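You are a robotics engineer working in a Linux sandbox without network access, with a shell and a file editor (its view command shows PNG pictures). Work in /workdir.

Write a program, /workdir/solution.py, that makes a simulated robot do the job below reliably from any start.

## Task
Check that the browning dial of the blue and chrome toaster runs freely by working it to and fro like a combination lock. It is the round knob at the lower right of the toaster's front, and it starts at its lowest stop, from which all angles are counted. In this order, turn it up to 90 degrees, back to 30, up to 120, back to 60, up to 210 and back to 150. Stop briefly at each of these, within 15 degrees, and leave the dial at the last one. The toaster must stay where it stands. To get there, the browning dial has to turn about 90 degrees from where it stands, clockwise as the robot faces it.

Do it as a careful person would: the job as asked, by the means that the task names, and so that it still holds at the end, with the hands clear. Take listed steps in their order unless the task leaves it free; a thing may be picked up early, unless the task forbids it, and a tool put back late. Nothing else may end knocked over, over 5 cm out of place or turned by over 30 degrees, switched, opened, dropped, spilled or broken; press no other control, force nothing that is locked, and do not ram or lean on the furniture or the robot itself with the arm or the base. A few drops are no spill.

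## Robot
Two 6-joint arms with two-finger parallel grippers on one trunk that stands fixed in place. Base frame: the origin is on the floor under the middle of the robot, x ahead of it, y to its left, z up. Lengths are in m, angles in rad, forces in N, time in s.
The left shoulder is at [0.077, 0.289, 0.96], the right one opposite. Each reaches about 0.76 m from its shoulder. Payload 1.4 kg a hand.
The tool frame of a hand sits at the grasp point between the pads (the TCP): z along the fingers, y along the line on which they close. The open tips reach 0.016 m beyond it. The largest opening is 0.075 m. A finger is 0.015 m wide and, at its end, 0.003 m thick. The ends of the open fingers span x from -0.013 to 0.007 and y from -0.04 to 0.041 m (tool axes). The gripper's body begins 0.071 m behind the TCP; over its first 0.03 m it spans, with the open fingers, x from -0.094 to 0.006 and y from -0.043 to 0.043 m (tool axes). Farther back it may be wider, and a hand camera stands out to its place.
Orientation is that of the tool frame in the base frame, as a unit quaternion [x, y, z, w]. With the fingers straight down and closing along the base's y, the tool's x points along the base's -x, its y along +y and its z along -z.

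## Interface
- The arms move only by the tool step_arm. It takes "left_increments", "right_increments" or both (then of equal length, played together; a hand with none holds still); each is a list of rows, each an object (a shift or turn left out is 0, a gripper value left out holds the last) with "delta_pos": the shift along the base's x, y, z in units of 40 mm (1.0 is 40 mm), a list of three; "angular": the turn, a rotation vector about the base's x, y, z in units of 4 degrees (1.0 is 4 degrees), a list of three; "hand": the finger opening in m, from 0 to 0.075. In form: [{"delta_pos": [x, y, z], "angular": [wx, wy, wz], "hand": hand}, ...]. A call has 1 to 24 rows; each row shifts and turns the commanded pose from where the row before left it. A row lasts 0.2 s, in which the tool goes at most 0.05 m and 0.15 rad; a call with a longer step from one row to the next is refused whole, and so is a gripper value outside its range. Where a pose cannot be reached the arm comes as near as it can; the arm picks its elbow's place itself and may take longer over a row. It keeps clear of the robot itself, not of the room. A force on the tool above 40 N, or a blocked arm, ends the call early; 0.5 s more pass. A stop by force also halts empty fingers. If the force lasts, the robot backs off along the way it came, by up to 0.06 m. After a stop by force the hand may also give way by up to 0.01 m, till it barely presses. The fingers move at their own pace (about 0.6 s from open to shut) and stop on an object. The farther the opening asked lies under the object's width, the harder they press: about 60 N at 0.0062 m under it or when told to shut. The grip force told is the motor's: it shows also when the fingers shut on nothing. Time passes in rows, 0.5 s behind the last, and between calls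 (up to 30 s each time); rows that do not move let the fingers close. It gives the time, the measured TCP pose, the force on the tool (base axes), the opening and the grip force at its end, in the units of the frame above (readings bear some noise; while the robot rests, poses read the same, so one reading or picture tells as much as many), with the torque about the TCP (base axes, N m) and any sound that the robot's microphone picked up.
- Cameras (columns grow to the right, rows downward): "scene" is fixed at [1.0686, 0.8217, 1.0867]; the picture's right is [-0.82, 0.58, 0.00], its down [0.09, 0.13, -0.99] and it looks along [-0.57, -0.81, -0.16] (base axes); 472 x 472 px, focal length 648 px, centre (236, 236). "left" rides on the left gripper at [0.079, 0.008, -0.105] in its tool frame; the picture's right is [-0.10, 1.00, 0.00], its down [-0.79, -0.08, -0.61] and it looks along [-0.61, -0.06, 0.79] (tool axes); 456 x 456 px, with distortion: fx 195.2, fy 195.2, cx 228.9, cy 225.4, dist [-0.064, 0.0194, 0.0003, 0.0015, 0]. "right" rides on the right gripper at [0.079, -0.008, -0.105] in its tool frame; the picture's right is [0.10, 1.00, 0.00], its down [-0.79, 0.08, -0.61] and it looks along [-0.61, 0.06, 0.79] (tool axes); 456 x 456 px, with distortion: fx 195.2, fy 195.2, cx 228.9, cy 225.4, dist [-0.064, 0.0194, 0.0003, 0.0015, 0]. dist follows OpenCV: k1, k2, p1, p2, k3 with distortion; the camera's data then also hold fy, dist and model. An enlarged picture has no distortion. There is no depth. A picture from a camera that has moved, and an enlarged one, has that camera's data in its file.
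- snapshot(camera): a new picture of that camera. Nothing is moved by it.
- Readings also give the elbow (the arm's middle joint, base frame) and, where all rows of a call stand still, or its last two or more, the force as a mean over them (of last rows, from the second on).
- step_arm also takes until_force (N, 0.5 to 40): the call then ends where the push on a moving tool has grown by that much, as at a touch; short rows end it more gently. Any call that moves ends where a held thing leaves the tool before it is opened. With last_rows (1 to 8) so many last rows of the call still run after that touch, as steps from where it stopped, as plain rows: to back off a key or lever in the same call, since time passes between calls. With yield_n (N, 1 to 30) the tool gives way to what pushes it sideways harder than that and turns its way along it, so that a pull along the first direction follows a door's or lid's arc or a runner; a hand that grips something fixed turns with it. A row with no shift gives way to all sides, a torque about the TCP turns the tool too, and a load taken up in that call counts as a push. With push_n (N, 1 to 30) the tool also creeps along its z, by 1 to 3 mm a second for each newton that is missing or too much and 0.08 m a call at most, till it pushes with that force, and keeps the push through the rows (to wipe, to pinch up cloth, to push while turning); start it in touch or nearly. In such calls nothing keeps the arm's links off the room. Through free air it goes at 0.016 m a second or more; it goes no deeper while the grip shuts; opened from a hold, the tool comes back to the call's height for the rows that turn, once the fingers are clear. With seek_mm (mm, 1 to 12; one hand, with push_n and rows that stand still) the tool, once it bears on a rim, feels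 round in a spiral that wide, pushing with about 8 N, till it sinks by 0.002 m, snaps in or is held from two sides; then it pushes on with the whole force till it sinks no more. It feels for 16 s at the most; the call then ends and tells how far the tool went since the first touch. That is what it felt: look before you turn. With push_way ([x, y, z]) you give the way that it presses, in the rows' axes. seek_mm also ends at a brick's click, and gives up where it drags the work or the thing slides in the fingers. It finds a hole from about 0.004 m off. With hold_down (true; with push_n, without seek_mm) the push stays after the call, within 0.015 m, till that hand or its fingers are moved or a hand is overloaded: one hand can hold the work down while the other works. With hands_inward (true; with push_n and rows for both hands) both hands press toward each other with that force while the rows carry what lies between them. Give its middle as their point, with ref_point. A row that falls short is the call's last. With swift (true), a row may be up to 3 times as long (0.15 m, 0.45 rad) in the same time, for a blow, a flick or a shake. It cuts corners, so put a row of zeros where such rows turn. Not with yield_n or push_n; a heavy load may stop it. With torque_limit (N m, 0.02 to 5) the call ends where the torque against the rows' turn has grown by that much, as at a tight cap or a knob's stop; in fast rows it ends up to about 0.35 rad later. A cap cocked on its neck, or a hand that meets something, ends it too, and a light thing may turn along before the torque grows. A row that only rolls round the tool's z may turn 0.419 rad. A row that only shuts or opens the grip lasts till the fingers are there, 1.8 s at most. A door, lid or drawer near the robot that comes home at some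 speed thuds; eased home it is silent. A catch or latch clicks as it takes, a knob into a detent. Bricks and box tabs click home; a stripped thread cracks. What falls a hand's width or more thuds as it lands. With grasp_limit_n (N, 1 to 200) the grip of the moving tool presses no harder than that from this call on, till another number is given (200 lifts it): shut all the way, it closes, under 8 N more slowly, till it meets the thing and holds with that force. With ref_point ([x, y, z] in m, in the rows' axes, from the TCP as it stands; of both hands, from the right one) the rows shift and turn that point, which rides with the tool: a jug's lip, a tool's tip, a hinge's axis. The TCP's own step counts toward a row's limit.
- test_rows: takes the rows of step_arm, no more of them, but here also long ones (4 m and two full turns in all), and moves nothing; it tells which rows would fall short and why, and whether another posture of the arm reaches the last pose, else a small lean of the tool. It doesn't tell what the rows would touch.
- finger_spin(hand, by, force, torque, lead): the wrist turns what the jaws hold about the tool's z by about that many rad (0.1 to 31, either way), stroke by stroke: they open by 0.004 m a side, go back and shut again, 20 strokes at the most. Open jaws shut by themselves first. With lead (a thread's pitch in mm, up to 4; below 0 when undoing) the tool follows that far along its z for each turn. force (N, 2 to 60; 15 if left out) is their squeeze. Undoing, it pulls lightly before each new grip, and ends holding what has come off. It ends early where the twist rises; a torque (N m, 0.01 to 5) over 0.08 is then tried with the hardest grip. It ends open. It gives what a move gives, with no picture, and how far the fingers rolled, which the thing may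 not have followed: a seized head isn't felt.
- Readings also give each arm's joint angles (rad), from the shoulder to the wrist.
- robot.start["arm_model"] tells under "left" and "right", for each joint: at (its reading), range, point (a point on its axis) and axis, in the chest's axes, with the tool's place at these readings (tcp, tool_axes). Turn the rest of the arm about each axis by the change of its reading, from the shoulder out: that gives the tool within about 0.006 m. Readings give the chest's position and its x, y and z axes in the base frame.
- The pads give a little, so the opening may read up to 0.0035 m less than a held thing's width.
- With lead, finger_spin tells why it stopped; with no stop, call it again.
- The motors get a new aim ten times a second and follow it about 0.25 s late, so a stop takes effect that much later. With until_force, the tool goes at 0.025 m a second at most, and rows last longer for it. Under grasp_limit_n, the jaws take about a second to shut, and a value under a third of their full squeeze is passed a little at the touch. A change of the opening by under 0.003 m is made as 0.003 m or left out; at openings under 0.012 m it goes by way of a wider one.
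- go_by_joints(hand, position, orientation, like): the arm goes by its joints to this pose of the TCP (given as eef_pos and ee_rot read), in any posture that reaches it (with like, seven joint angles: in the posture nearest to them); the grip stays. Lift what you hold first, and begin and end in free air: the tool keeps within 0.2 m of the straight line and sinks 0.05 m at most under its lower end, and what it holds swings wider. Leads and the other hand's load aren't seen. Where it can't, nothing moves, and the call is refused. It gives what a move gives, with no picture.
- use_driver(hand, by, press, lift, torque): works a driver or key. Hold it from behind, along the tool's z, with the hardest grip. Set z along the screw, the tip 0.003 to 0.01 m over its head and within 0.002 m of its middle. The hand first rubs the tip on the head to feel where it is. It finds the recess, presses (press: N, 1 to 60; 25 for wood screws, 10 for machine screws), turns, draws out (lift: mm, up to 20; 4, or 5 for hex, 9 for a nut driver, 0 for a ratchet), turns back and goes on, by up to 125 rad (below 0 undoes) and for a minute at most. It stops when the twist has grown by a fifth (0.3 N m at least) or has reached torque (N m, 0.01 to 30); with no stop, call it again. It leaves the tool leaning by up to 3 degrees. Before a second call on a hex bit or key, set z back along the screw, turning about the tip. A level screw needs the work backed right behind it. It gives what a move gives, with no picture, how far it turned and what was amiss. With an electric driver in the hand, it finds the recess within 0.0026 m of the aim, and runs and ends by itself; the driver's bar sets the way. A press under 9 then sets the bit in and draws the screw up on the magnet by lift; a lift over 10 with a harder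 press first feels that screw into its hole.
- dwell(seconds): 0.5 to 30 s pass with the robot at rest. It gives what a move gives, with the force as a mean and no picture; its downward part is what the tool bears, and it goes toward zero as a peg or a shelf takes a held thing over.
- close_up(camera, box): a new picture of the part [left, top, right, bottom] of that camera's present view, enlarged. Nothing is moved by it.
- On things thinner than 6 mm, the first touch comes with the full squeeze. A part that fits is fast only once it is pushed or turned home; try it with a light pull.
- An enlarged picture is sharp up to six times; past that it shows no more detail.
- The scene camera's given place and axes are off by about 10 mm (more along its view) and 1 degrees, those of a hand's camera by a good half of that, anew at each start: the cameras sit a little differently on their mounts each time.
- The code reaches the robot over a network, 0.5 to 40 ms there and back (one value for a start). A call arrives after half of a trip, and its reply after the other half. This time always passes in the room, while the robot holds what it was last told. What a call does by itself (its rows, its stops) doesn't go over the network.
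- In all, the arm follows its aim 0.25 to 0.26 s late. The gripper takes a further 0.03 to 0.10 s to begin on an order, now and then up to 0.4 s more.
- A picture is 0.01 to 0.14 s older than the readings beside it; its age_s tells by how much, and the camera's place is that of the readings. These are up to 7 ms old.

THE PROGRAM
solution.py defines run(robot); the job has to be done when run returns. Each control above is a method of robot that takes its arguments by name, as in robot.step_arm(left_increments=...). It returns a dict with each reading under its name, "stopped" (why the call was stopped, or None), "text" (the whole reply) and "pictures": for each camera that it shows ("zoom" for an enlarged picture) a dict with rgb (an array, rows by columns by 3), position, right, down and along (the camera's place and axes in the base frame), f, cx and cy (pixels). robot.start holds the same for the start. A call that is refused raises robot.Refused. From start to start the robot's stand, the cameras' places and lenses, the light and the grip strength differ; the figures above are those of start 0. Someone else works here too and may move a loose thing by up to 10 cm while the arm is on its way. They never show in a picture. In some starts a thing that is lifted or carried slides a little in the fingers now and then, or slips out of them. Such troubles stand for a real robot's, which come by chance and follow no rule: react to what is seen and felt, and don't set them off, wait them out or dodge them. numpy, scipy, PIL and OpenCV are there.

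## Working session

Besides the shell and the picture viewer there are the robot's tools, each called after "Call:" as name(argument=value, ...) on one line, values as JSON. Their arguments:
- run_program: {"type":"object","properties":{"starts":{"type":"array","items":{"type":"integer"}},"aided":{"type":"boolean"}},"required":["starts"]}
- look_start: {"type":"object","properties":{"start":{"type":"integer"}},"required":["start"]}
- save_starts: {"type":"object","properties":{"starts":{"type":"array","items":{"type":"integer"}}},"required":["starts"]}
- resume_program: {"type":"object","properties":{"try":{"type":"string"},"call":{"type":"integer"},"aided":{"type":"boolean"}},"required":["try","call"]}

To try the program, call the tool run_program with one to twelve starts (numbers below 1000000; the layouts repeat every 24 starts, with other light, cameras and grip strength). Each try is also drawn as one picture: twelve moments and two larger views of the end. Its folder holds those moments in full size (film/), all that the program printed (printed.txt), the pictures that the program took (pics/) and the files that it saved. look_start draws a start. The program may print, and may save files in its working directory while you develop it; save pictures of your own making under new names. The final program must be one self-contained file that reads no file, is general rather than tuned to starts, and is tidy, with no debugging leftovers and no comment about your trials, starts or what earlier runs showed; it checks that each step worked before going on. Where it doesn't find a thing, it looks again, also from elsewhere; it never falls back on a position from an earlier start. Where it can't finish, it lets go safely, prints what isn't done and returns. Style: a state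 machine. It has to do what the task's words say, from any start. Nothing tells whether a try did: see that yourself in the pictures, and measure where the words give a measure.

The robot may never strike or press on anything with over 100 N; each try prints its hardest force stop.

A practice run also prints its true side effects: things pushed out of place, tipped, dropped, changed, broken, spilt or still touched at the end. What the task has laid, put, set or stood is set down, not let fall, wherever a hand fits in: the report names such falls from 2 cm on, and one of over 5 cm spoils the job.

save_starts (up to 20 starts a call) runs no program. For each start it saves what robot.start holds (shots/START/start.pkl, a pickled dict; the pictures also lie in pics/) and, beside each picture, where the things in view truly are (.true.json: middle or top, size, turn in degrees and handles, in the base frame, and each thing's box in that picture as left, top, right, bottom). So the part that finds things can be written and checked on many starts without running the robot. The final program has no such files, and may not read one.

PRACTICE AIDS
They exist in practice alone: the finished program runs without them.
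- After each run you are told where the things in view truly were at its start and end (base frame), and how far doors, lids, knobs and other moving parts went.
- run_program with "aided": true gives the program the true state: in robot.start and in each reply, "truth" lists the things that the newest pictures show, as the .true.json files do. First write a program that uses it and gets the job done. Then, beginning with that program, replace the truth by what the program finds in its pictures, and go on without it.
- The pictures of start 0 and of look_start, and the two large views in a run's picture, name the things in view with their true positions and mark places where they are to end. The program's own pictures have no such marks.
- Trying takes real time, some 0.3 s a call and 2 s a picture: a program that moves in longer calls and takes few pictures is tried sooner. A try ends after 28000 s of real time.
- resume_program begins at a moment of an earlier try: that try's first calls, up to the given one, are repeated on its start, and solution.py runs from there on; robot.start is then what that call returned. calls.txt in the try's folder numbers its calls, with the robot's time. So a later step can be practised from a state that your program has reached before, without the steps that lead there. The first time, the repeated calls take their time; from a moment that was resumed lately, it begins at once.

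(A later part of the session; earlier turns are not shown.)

Call:
run_program(starts=[201,202,203,204,205,206,207,208,209,210,211,212], aided=false)

```text
start 201: the program ran to its end; ended at 434 s after 285 calls; force stops 0; side effects: none; picture: runs/020_start201/film.png
truly, at the start (base frame, m): browning dial middle [0.69, -0.044, 0.809], turned to 0.0 degrees (shut 0.0, open 250.0); frozen button middle [0.722, 0.023, 0.837], slid to -0.0 (shut 0.0, open 0.002); reheat button middle [0.722, 0.023, 0.813], slid to -0.0 (shut 0.0, open 0.002); cancel button middle [0.722, 0.023, 0.789], slid to -0.0 (shut 0.0, open 0.002); peanut butter dollop middle [0.576, 0.406, 0.768]; topped cracker middle [0.575, 0.406, 0.762], turned -147.0 degrees; peanut butter dollop middle [0.629, 0.369, 0.769]; topped cracker middle [0.63, 0.369, 0.762], turned -123.0 degrees
truly, at the end (base frame, m): browning dial middle [0.69, -0.044, 0.809], turned to 152.7 degrees (shut 0.0, open 250.0); frozen button middle [0.722, 0.023, 0.837], slid to -0.0 (shut 0.0, open 0.002); reheat button middle [0.722, 0.023, 0.813], slid to -0.0 (shut 0.0, open 0.002); cancel button middle [0.722, 0.023, 0.789], slid to -0.0 (shut 0.0, open 0.002); toaster lever middle [0.812, -0.048, 0.865], slid to -0.0 (shut 0.0, open 0.06); toaster middle [0.834, -0.056, 0.841], turned -110.0 degrees; peanut butter dollop middle [0.629, 0.369, 0.769]; topped cracker middle [0.63, 0.369, 0.762], turned -123.0 degrees; peanut butter dollop middle [0.576, 0.406, 0.768]; topped cracker middle [0.575, 0.406, 0.762], turned -147.0 degrees
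truly, parts that move: browning dial turns from 0 (shut) to 250 (open) degrees: 0 at the start, 0 to 211.1 on the way, 152.7 at the end; frozen button slides from 0 (shut) to 2 (open) mm: -0 at the start, -0 to -0 on the way, -0 at the end; reheat button slides from 0 (shut) to 2 (open) mm: -0 at the start, -0 to -0 on the way, -0 at the end; cancel button slides from 0 (shut) to 2 (open) mm: -0 at the start, -0 to -0 on the way, -0 at the end; toaster lever slides from 0 (shut) to 60 (open) mm: -0 at the start, -0 to -0 on the way, -0 at the end
Stop at 90 degrees: the dial reads 88.
Stop at 30 degrees: the dial reads 34.
Stop at 120 degrees: the dial reads 120.
Stop at 60 degrees: the dial reads 60.
Stop at 210 degrees: the dial reads 212.
Stop at 150 degrees: the dial reads 152.
Done: the dial stands at 152 degrees, and the toaster has stayed.

start 202: the program ran to its end; ended at 426 s after 266 calls; force stops 0; side effects: none; picture: runs/020_start202/film.png
truly, at the start (base frame, m): browning dial middle [0.76, 0.026, 0.809], turned to 0.0 degrees (shut 0.0, open 250.0); frozen button middle [0.792, 0.093, 0.837], slid to -0.0 (shut 0.0, open 0.002); reheat button middle [0.792, 0.093, 0.813], slid to -0.0 (shut 0.0, open 0.002)
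truly, at the end (base frame, m): browning dial middle [0.76, 0.026, 0.809], turned to 152.6 degrees (shut 0.0, open 250.0); frozen button middle [0.793, 0.093, 0.837], slid to -0.0 (shut 0.0, open 0.002); reheat button middle [0.793, 0.093, 0.813], slid to -0.0 (shut 0.0, open 0.002); cancel button middle [0.793, 0.093, 0.789], slid to -0.0 (shut 0.0, open 0.002); toaster lever middle [0.883, 0.022, 0.865], slid to -0.0 (shut 0.0, open 0.06); toaster middle [0.905, 0.014, 0.841], turned -110.0 degrees; peanut butter dollop middle [0.7, 0.439, 0.769]; topped cracker middle [0.7, 0.44, 0.762], turned -123.0 degrees; peanut butter dollop middle [0.646, 0.477, 0.768]; topped cracker middle [0.645, 0.477, 0.762], turned -147.0 degrees
truly, parts that move: browning dial turns from 0 (shut) to 250 (open) degrees: 0 at the start, 0 to 211.1 on the way, 152.6 at the end; frozen button slides from 0 (shut) to 2 (open) mm: -0 at the start, -0 to -0 on the way, -0 at the end; reheat button slides from 0 (shut) to 2 (open) mm: -0 at the start, -0 to -0 on the way, -0 at the end; cancel button slides from 0 (shut) to 2 (open) mm: -0 at the start, -0 to -0 on the way, -0 at the end; toaster lever slides from 0 (shut) to 60 (open) mm: -0 at the start, -0 to -0 on the way, -0 at the end
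Stop at 90 degrees: the dial reads 88.
Stop at 30 degrees: the dial reads 28.
Stop at 120 degrees: the dial reads 116.
Stop at 60 degrees: the dial reads 64.
Stop at 210 degrees: the dial reads 209.
Stop at 150 degrees: the dial reads 149.
Done: the dial stands at 149 degrees, and the toaster has stayed.

start 203: the program ran to its end; ended at 462 s after 328 calls; force stops 0; side effects: none; picture: runs/020_start203/film.png
truly, at the start (base frame, m): browning dial middle [0.725, -0.009, 0.809], turned to 0.0 degrees (shut 0.0, open 250.0)
truly, at the end (base frame, m): browning dial middle [0.725, -0.008, 0.809], turned to 151.7 degrees (shut 0.0, open 250.0); frozen button middle [0.757, 0.059, 0.837], slid to -0.0 (shut 0.0, open 0.002); reheat button middle [0.757, 0.059, 0.813], slid to -0.0 (shut 0.0, open 0.002); cancel button middle [0.757, 0.059, 0.789], slid to -0.0 (shut 0.0, open 0.002); toaster lever middle [0.848, -0.013, 0.865], slid to -0.0 (shut 0.0, open 0.06); toaster middle [0.87, -0.021, 0.841], turned -110.0 degrees; peanut butter dollop middle [0.664, 0.404, 0.769]; topped cracker middle [0.665, 0.405, 0.762], turned -123.0 degrees; peanut butter dollop middle [0.611, 0.441, 0.768]; topped cracker middle [0.61, 0.441, 0.762], turned -147.0 degrees
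truly, parts that move: browning dial turns from 0 (shut) to 250 (open) degrees: 0 at the start, 0 to 210.6 on the way, 151.7 at the end; frozen button slides from 0 (shut) to 2 (open) mm: -0 at the start, -0 to -0 on the way, -0 at the end; reheat button slides from 0 (shut) to 2 (open) mm: -0 at the start, -0 to -0 on the way, -0 at the end; cancel button slides from 0 (shut) to 2 (open) mm: -0 at the start, -0 to -0 on the way, -0 at the end; toaster lever slides from 0 (shut) to 60 (open) mm: -0 at the start, -0 to -0 on the way, -0 at the end
Stop at 90 degrees: the dial reads 92.
Stop at 30 degrees: the dial reads 32.
Stop at 120 degrees: the dial reads 120.
Stop at 60 degrees: the dial reads 60.
Stop at 210 degrees: the dial reads 211.
Stop at 150 degrees: the dial reads 150.
Done: the dial stands at 150 degrees, and the toaster has stayed.

start 204: the program ran to its end; ended at 429 s after 301 calls; force stops 0; side effects: none; picture: runs/020_start204/film.png
truly, at the start (base frame, m): browning dial middle [0.69, -0.044, 0.809], turned to 0.0 degrees (shut 0.0, open 250.0); peanut butter dollop middle [0.576, 0.406, 0.768]; topped cracker middle [0.575, 0.406, 0.762], turned -147.0 degrees; peanut butter dollop middle [0.629, 0.369, 0.769]; topped cracker middle [0.63, 0.369, 0.762], turned -123.0 degrees; frozen button middle [0.722, 0.023, 0.837], slid to -0.0 (shut 0.0, open 0.002); reheat button middle [0.722, 0.023, 0.813], slid to -0.0 (shut 0.0, open 0.002); cancel button middle [0.722, 0.023, 0.789], slid to -0.0 (shut 0.0, open 0.002)
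truly, at the end (base frame, m): browning dial middle [0.69, -0.044, 0.809], turned to 150.8 degrees (shut 0.0, open 250.0); frozen button middle [0.722, 0.023, 0.837], slid to -0.0 (shut 0.0, open 0.002); reheat button middle [0.722, 0.023, 0.813], slid to -0.0 (shut 0.0, open 0.002); cancel button middle [0.722, 0.023, 0.789], slid to -0.0 (shut 0.0, open 0.002); toaster lever middle [0.812, -0.048, 0.865], slid to -0.0 (shut 0.0, open 0.06); toaster middle [0.834, -0.056, 0.841], turned -110.0 degrees; peanut butter dollop middle [0.629, 0.369, 0.769]; topped cracker middle [0.63, 0.369, 0.762], turned -123.0 degrees; peanut butter dollop middle [0.576, 0.406, 0.768]; topped cracker middle [0.575, 0.406, 0.762], turned -147.0 degrees
truly, parts that move: browning dial turns from 0 (shut) to 250 (open) degrees: 0 at the start, 0 to 210.6 on the way, 150.8 at the end; frozen button slides from 0 (shut) to 2 (open) mm: -0 at the start, -0 to -0 on the way, -0 at the end; reheat button slides from 0 (shut) to 2 (open) mm: -0 at the start, -0 to -0 on the way, -0 at the end; cancel button slides from 0 (shut) to 2 (open) mm: -0 at the start, -0 to -0 on the way, -0 at the end; toaster lever slides from 0 (shut) to 60 (open) mm: -0 at the start, -0 to -0 on the way, -0 at the end
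Stop at 90 degrees: the dial reads 91.
Stop at 30 degrees: the dial reads 32.
Stop at 120 degrees: the dial reads 121.
Stop at 60 degrees: the dial reads 61.
Stop at 210 degrees: the dial reads 210.
Stop at 150 degrees: the dial reads 150.
Done: the dial stands at 150 degrees, and the toaster has stayed.

start 205: the program ran to its end; ended at 444 s after 281 calls; force stops 0; side effects: none; picture: runs/020_start205/film.png
truly, at the start (base frame, m): browning dial middle [0.76, 0.026, 0.809], turned to 0.0 degrees (shut 0.0, open 250.0)
truly, at the end (base frame, m): browning dial middle [0.76, 0.027, 0.809], turned to 151.7 degrees (shut 0.0, open 250.0); frozen button middle [0.793, 0.094, 0.837], slid to -0.0 (shut 0.0, open 0.002); reheat button middle [0.793, 0.094, 0.813], slid to -0.0 (shut 0.0, open 0.002); cancel button middle [0.793, 0.094, 0.789], slid to -0.0 (shut 0.0, open 0.002); toaster lever middle [0.883, 0.022, 0.865], slid to -0.0 (shut 0.0, open 0.06); toaster middle [0.905, 0.014, 0.841], turned -110.0 degrees; peanut butter dollop middle [0.7, 0.439, 0.769]; topped cracker middle [0.7, 0.44, 0.762], turned -123.0 degrees; peanut butter dollop middle [0.646, 0.477, 0.768]; topped cracker middle [0.645, 0.477, 0.762], turned -147.0 degrees
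truly, parts that move: browning dial turns from 0 (shut) to 250 (open) degrees: 0 at the start, 0 to 213 on the way, 151.7 at the end; frozen button slides from 0 (shut) to 2 (open) mm: -0 at the start, -0 to -0 on the way, -0 at the end; reheat button slides from 0 (shut) to 2 (open) mm: -0 at the start, -0 to -0 on the way, -0 at the end; cancel button slides from 0 (shut) to 2 (open) mm: -0 at the start, -0 to -0 on the way, -0 at the end; toaster lever slides from 0 (shut) to 60 (open) mm: -0 at the start, -0 to -0 on the way, -0 at the end
Stop at 90 degrees: the dial reads 86.
Stop at 30 degrees: the dial reads 33.
Stop at 120 degrees: the dial reads 117.
Stop at 60 degrees: the dial reads 61.
Stop at 210 degrees: the dial reads 211.
Stop at 150 degrees: the dial reads 150.
Done: the dial stands at 150 degrees, and the toaster has stayed.

start 206: the program ran to its end; ended at 435 s after 269 calls; force stops 0; side effects: none; picture: runs/020_start206/film.png
truly, at the start (base frame, m): browning dial middle [0.725, -0.009, 0.809], turned to 0.0 degrees (shut 0.0, open 250.0)
truly, at the end (base frame, m): browning dial middle [0.725, -0.009, 0.809], turned to 151.2 degrees (shut 0.0, open 250.0); frozen button middle [0.757, 0.058, 0.837], slid to -0.0 (shut 0.0, open 0.002); reheat button middle [0.757, 0.058, 0.813], slid to -0.0 (shut 0.0, open 0.002); cancel button middle [0.757, 0.058, 0.789], slid to -0.0 (shut 0.0, open 0.002); toaster lever middle [0.848, -0.013, 0.865], slid to -0.0 (shut 0.0, open 0.06); toaster middle [0.87, -0.021, 0.841], turned -110.0 degrees; peanut butter dollop middle [0.664, 0.404, 0.769]; topped cracker middle [0.665, 0.405, 0.762], turned -123.0 degrees; peanut butter dollop middle [0.611, 0.442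, 0.768]; topped cracker middle [0.61, 0.441, 0.762], turned -147.0 degrees; pepper shaker cap middle [0.979, 0.227, 0.864], turned -135.0 degrees
truly, parts that move: browning dial turns from 0 (shut) to 250 (open) degrees: 0 at the start, 0 to 210.3 on the way, 151.2 at the end; frozen button slides from 0 (shut) to 2 (open) mm: -0 at the start, -0 to -0 on the way, -0 at the end; reheat button slides from 0 (shut) to 2 (open) mm: -0 at the start, -0 to -0 on the way, -0 at the end; cancel button slides from 0 (shut) to 2 (open) mm: -0 at the start, -0 to -0 on the way, -0 at the end; toaster lever slides from 0 (shut) to 60 (open) mm: -0 at the start, -0 to -0 on the way, -0 at the end
Stop at 90 degrees: the dial reads 90.
Stop at 30 degrees: the dial reads 30.
Stop at 120 degrees: the dial reads 120.
Stop at 60 degrees: the dial reads 61.
Stop at 210 degrees: the dial reads 210.
Stop at 150 degrees: the dial reads 148.
Done: the dial stands at 148 degrees, and the toaster has stayed.

start 207: the program ran to its end; ended at 541 s after 211 calls; force stops 0; side effects: none; picture: runs/020_start207/film.png
truly, at the start (base frame, m): browning dial middle [0.76, 0.027, 0.809], turned to 0.0 degrees (shut 0.0, open 250.0); peanut butter dollop middle [0.646, 0.477, 0.768]; topped cracker middle [0.645, 0.477, 0.762], turned -147.0 degrees
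truly, at the end (base frame, m): browning dial middle [0.76, 0.027, 0.809], turned to 0.0 degrees (shut 0.0, open 250.0); frozen button middle [0.792, 0.094, 0.837], slid to -0.0 (shut 0.0, open 0.002); reheat button middle [0.792, 0.094, 0.813], slid to -0.0 (shut 0.0, open 0.002); cancel button middle [0.792, 0.094, 0.789], slid to -0.0 (shut 0.0, open 0.002); toaster lever middle [0.883, 0.022, 0.865], slid to -0.0 (shut 0.0, open 0.06); toaster middle [0.905, 0.014, 0.841], turned -110.0 degrees; peanut butter dollop middle [0.646, 0.477, 0.768]; topped cracker middle [0.645, 0.477, 0.762], turned -147.0 degrees; pine cone middle [1.052, 0.262, 0.943], turned -115.0 degrees
truly, parts that move: browning dial turns from 0 (shut) to 250 (open) degrees: 0 at the start, 0 to 0 on the way, 0 at the end; frozen button slides from 0 (shut) to 2 (open) mm: -0 at the start, -0 to -0 on the way, -0 at the end; reheat button slides from 0 (shut) to 2 (open) mm: -0 at the start, -0 to -0 on the way, -0 at the end; cancel button slides from 0 (shut) to 2 (open) mm: -0 at the start, -0 to -0 on the way, -0 at the end; toaster lever slides from 0 (shut) to 60 (open) mm: -0 at the start, -0 to -0 on the way, -0 at the end
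Trouble in engage: the fingers do not get round the knob
Trouble in engage: the fingers do not get round the knob
Trouble in engage: the fingers do not get round the knob
Trouble in engage: the fingers do not get round the knob
Trouble in engage: the fingers do not get round the knob
Trouble in engage: the fingers do not get round the knob
Not done: the stops at [90, 30, 120, 60, 210, 150] degrees. The dial stands at about 2 degrees.

start 208: the program ran to its end; ended at 412 s after 274 calls; force stops 0; side effects: none; picture: runs/020_start208/film.png
truly, at the start (base frame, m): browning dial middle [0.725, -0.009, 0.809], turned to 0.0 degrees (shut 0.0, open 250.0)
truly, at the end (base frame, m): browning dial middle [0.725, -0.009, 0.809], turned to 151.5 degrees (shut 0.0, open 250.0); frozen button middle [0.757, 0.058, 0.837], slid to -0.0 (shut 0.0, open 0.002); reheat button middle [0.757, 0.058, 0.813], slid to -0.0 (shut 0.0, open 0.002); cancel button middle [0.757, 0.058, 0.789], slid to -0.0 (shut 0.0, open 0.002); toaster lever middle [0.848, -0.013, 0.865], slid to -0.0 (shut 0.0, open 0.06); toaster middle [0.87, -0.021, 0.841], turned -110.0 degrees; peanut butter dollop middle [0.664, 0.404, 0.769]; topped cracker middle [0.665, 0.405, 0.762], turned -123.0 degrees; peanut butter dollop middle [0.611, 0.442, 0.768]; topped cracker middle [0.61, 0.441, 0.762], turned -147.0 degrees
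truly, parts that move: browning dial turns from 0 (shut) to 250 (open) degrees: 0 at the start, 0 to 211.6 on the way, 151.5 at the end; frozen button slides from 0 (shut) to 2 (open) mm: -0 at the start, -0 to -0 on the way, -0 at the end; reheat button slides from 0 (shut) to 2 (open) mm: -0 at the start, -0 to -0 on the way, -0 at the end; cancel button slides from 0 (shut) to 2 (open) mm: -0 at the start, -0 to -0 on the way, -0 at the end; toaster lever slides from 0 (shut) to 60 (open) mm: -0 at the start, -0 to -0 on the way, -0 at the end; grind button slides from 0 (shut) to 2 (open) mm: -0 at the start, -0 to -0 on the way, -0 at the end
Stop at 90 degrees: the dial reads 92.
Stop at 30 degrees: the dial reads 33.
Stop at 120 degrees: the dial reads 119.
Stop at 60 degrees: the dial reads 62.
Stop at 210 degrees: the dial reads 211.
Stop at 150 degrees: the dial reads 150.
Done: the dial stands at 150 degrees, and the toaster has stayed.

start 209: the program ran to its end; ended at 432 s after 279 calls; force stops 0; side effects: none; picture: runs/020_start209/film.png
truly, at the start (base frame, m): browning dial middle [0.76, 0.027, 0.809], turned to 0.0 degrees (shut 0.0, open 250.0)
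truly, at the end (base frame, m): browning dial middle [0.76, 0.027, 0.809], turned to 149.5 degrees (shut 0.0, open 250.0); frozen button middle [0.792, 0.094, 0.837], slid to -0.0 (shut 0.0, open 0.002); reheat button middle [0.792, 0.094, 0.813], slid to -0.0 (shut 0.0, open 0.002); cancel button middle [0.792, 0.094, 0.789], slid to -0.0 (shut 0.0, open 0.002); toaster lever middle [0.883, 0.022, 0.865], slid to -0.0 (shut 0.0, open 0.06); toaster middle [0.905, 0.014, 0.841], turned -110.0 degrees; peanut butter dollop middle [0.7, 0.439, 0.769]; topped cracker middle [0.7, 0.44, 0.762], turned -123.0 degrees; peanut butter dollop middle [0.646, 0.477, 0.768]; topped cracker middle [0.645, 0.477, 0.762], turned -147.0 degrees
truly, parts that move: browning dial turns from 0 (shut) to 250 (open) degrees: 0 at the start, 0 to 212.7 on the way, 149.5 at the end; frozen button slides from 0 (shut) to 2 (open) mm: -0 at the start, -0 to -0 on the way, -0 at the end; reheat button slides from 0 (shut) to 2 (open) mm: -0 at the start, -0 to -0 on the way, -0 at the end; cancel button slides from 0 (shut) to 2 (open) mm: -0 at the start, -0 to -0 on the way, -0 at the end; toaster lever slides from 0 (shut) to 60 (open) mm: -0 at the start, -0 to -0 on the way, -0 at the end
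Stop at 90 degrees: the dial reads 91.
Stop at 30 degrees: the dial reads 30.
Stop at 120 degrees: the dial reads 117.
Stop at 60 degrees: the dial reads 63.
Stop at 210 degrees: the dial reads 211.
Stop at 150 degrees: the dial reads 148.
Done: the dial stands at 148 degrees, and the toaster has stayed.

start 210: the program ran to its end; ended at 448 s after 303 calls; force stops 0; side effects: none; picture: runs/020_start210/film.png
truly, at the start (base frame, m): browning dial middle [0.725, -0.009, 0.809], turned to 0.0 degrees (shut 0.0, open 250.0)
truly, at the end (base frame, m): browning dial middle [0.725, -0.009, 0.809], turned to 152.5 degrees (shut 0.0, open 250.0); frozen button middle [0.757, 0.058, 0.837], slid to -0.0 (shut 0.0, open 0.002); reheat button middle [0.757, 0.058, 0.813], slid to -0.0 (shut 0.0, open 0.002); cancel button middle [0.757, 0.058, 0.789], slid to -0.0 (shut 0.0, open 0.002); toaster lever middle [0.848, -0.013, 0.865], slid to -0.0 (shut 0.0, open 0.06); toaster middle [0.87, -0.021, 0.841], turned -110.0 degrees; peanut butter dollop middle [0.664, 0.404, 0.769]; topped cracker middle [0.665, 0.405, 0.762], turned -123.0 degrees; peanut butter dollop middle [0.611, 0.441, 0.768]; topped cracker middle [0.61, 0.441, 0.762], turned -147.0 degrees
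truly, parts that move: browning dial turns from 0 (shut) to 250 (open) degrees: 0 at the start, 0 to 210.5 on the way, 152.5 at the end; reheat button slides from 0 (shut) to 2 (open) mm: -0 at the start, -0 to -0 on the way, -0 at the end; cancel button slides from 0 (shut) to 2 (open) mm: -0 at the start, -0 to -0 on the way, -0 at the end; toaster lever slides from 0 (shut) to 60 (open) mm: -0 at the start, -0 to -0 on the way, -0 at the end; frozen button slides from 0 (shut) to 2 (open) mm: -0 at the start, -0 to -0 on the way, -0 at the end
Stop at 90 degrees: the dial reads 91.
Stop at 30 degrees: the dial reads 33.
Stop at 120 degrees: the dial reads 119.
Stop at 60 degrees: the dial reads 60.
Stop at 210 degrees: the dial reads 210.
Stop at 150 degrees: the dial reads 153.
Done: the dial stands at 153 degrees, and the toaster has stayed.

start 211: the program ran to its end; ended at 455 s after 322 calls; force stops 0; side effects: none; picture: runs/020_start211/film.png
truly, at the start (base frame, m): browning dial middle [0.725, -0.009, 0.809], turned to 0.0 degrees (shut 0.0, open 250.0)
truly, at the end (base frame, m): browning dial middle [0.725, -0.009, 0.809], turned to 153.2 degrees (shut 0.0, open 250.0); frozen button middle [0.757, 0.058, 0.837], slid to -0.0 (shut 0.0, open 0.002); reheat button middle [0.757, 0.058, 0.813], slid to -0.0 (shut 0.0, open 0.002); cancel button middle [0.757, 0.058, 0.789], slid to -0.0 (shut 0.0, open 0.002); toaster lever middle [0.848, -0.013, 0.865], slid to -0.0 (shut 0.0, open 0.06); toaster middle [0.87, -0.021, 0.841], turned -110.0 degrees; peanut butter dollop middle [0.664, 0.404, 0.769]; topped cracker middle [0.665, 0.405, 0.762], turned -123.0 degrees; peanut butter dollop middle [0.611, 0.442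, 0.768]; topped cracker middle [0.61, 0.441, 0.762], turned -147.0 degrees
truly, parts that move: browning dial turns from 0 (shut) to 250 (open) degrees: 0 at the start, 0 to 208.9 on the way, 153.2 at the end; frozen button slides from 0 (shut) to 2 (open) mm: -0 at the start, -0 to -0 on the way, -0 at the end; reheat button slides from 0 (shut) to 2 (open) mm: -0 at the start, -0 to -0 on the way, -0 at the end; cancel button slides from 0 (shut) to 2 (open) mm: -0 at the start, -0 to -0 on the way, -0 at the end; toaster lever slides from 0 (shut) to 60 (open) mm: -0 at the start, -0 to -0 on the way, -0 at the end
Stop at 90 degrees: the dial reads 88.
Stop at 30 degrees: the dial reads 28.
Stop at 120 degrees: the dial reads 119.
Stop at 60 degrees: the dial reads 60.
Stop at 210 degrees: the dial reads 207.
Stop at 150 degrees: the dial reads 151.
Done: the dial stands at 151 degrees, and the toaster has stayed.

start 212: the program ran to its end; ended at 477 s after 340 calls; force stops 0; side effects: none; picture: runs/020_start212/film.png
truly, at the start (base frame, m): browning dial middle [0.725, -0.009, 0.809], turned to 0.0 degrees (shut 0.0, open 250.0)
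truly, at the end (base frame, m): browning dial middle [0.725, -0.009, 0.809], turned to 152.0 degrees (shut 0.0, open 250.0); frozen button middle [0.757, 0.058, 0.837], slid to -0.0 (shut 0.0, open 0.002); reheat button middle [0.757, 0.058, 0.813], slid to -0.0 (shut 0.0, open 0.002); cancel button middle [0.757, 0.058, 0.789], slid to -0.0 (shut 0.0, open 0.002); toaster lever middle [0.848, -0.013, 0.865], slid to -0.0 (shut 0.0, open 0.06); toaster middle [0.87, -0.021, 0.841], turned -110.0 degrees; peanut butter dollop middle [0.664, 0.404, 0.769]; topped cracker middle [0.665, 0.405, 0.762], turned -123.0 degrees; peanut butter dollop middle [0.611, 0.441, 0.768]; topped cracker middle [0.61, 0.441, 0.762], turned -147.0 degrees
truly, parts that move: browning dial turns from 0 (shut) to 250 (open) degrees: 0 at the start, 0 to 211.6 on the way, 152 at the end; frozen button slides from 0 (shut) to 2 (open) mm: -0 at the start, -0 to -0 on the way, -0 at the end; reheat button slides from 0 (shut) to 2 (open) mm: -0 at the start, -0 to -0 on the way, -0 at the end; cancel button slides from 0 (shut) to 2 (open) mm: -0 at the start, -0 to -0 on the way, -0 at the end; toaster lever slides from 0 (shut) to 60 (open) mm: -0 at the start, -0 to -0 on the way, -0 at the end
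Stop at 90 degrees: the dial reads 91.
Stop at 30 degrees: the dial reads 34.
Stop at 120 degrees: the dial reads 120.
Stop at 60 degrees: the dial reads 60.
Stop at 210 degrees: the dial reads 211.
Stop at 150 degrees: the dial reads 150.
Done: the dial stands at 150 degrees, and the toaster has stayed.
```

```bash
cd /workdir && cmp solution.py dev/solution_v6_clean.py && echo same && wc -l solution.py && ls runs | tail -15 && cat runs/020_start207/printed.txt && ls runs/020_start207 && cat runs/020_start212/printed.txt
```

```text
same
725 solution.py
019_start103
019_start4
019_start7
020_start201
020_start202
020_start203
020_start204
020_start205
020_start206
020_start207
020_start208
020_start209
020_start210
020_start211
020_start212
Trouble in engage: the fingers do not get round the knob
Trouble in engage: the fingers do not get round the knob
Trouble in engage: the fingers do not get round the knob
Trouble in engage: the fingers do not get round the knob
Trouble in engage: the fingers do not get round the knob
Trouble in engage: the fingers do not get round the knob
Not done: the stops at [90, 30, 120, 60, 210, 150] degrees. The dial stands at about 2 degrees.
calls.txt
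film
film.png
pics
printed.txt
solution.py
Stop at 90 degrees: the dial reads 91.
Stop at 30 degrees: the dial reads 34.
Stop at 120 degrees: the dial reads 120.
Stop at 60 degrees: the dial reads 60.
Stop at 210 degrees: the dial reads 211.
Stop at 150 degrees: the dial reads 150.
Done: the dial stands at 150 degrees, and the toaster has stayed.
```

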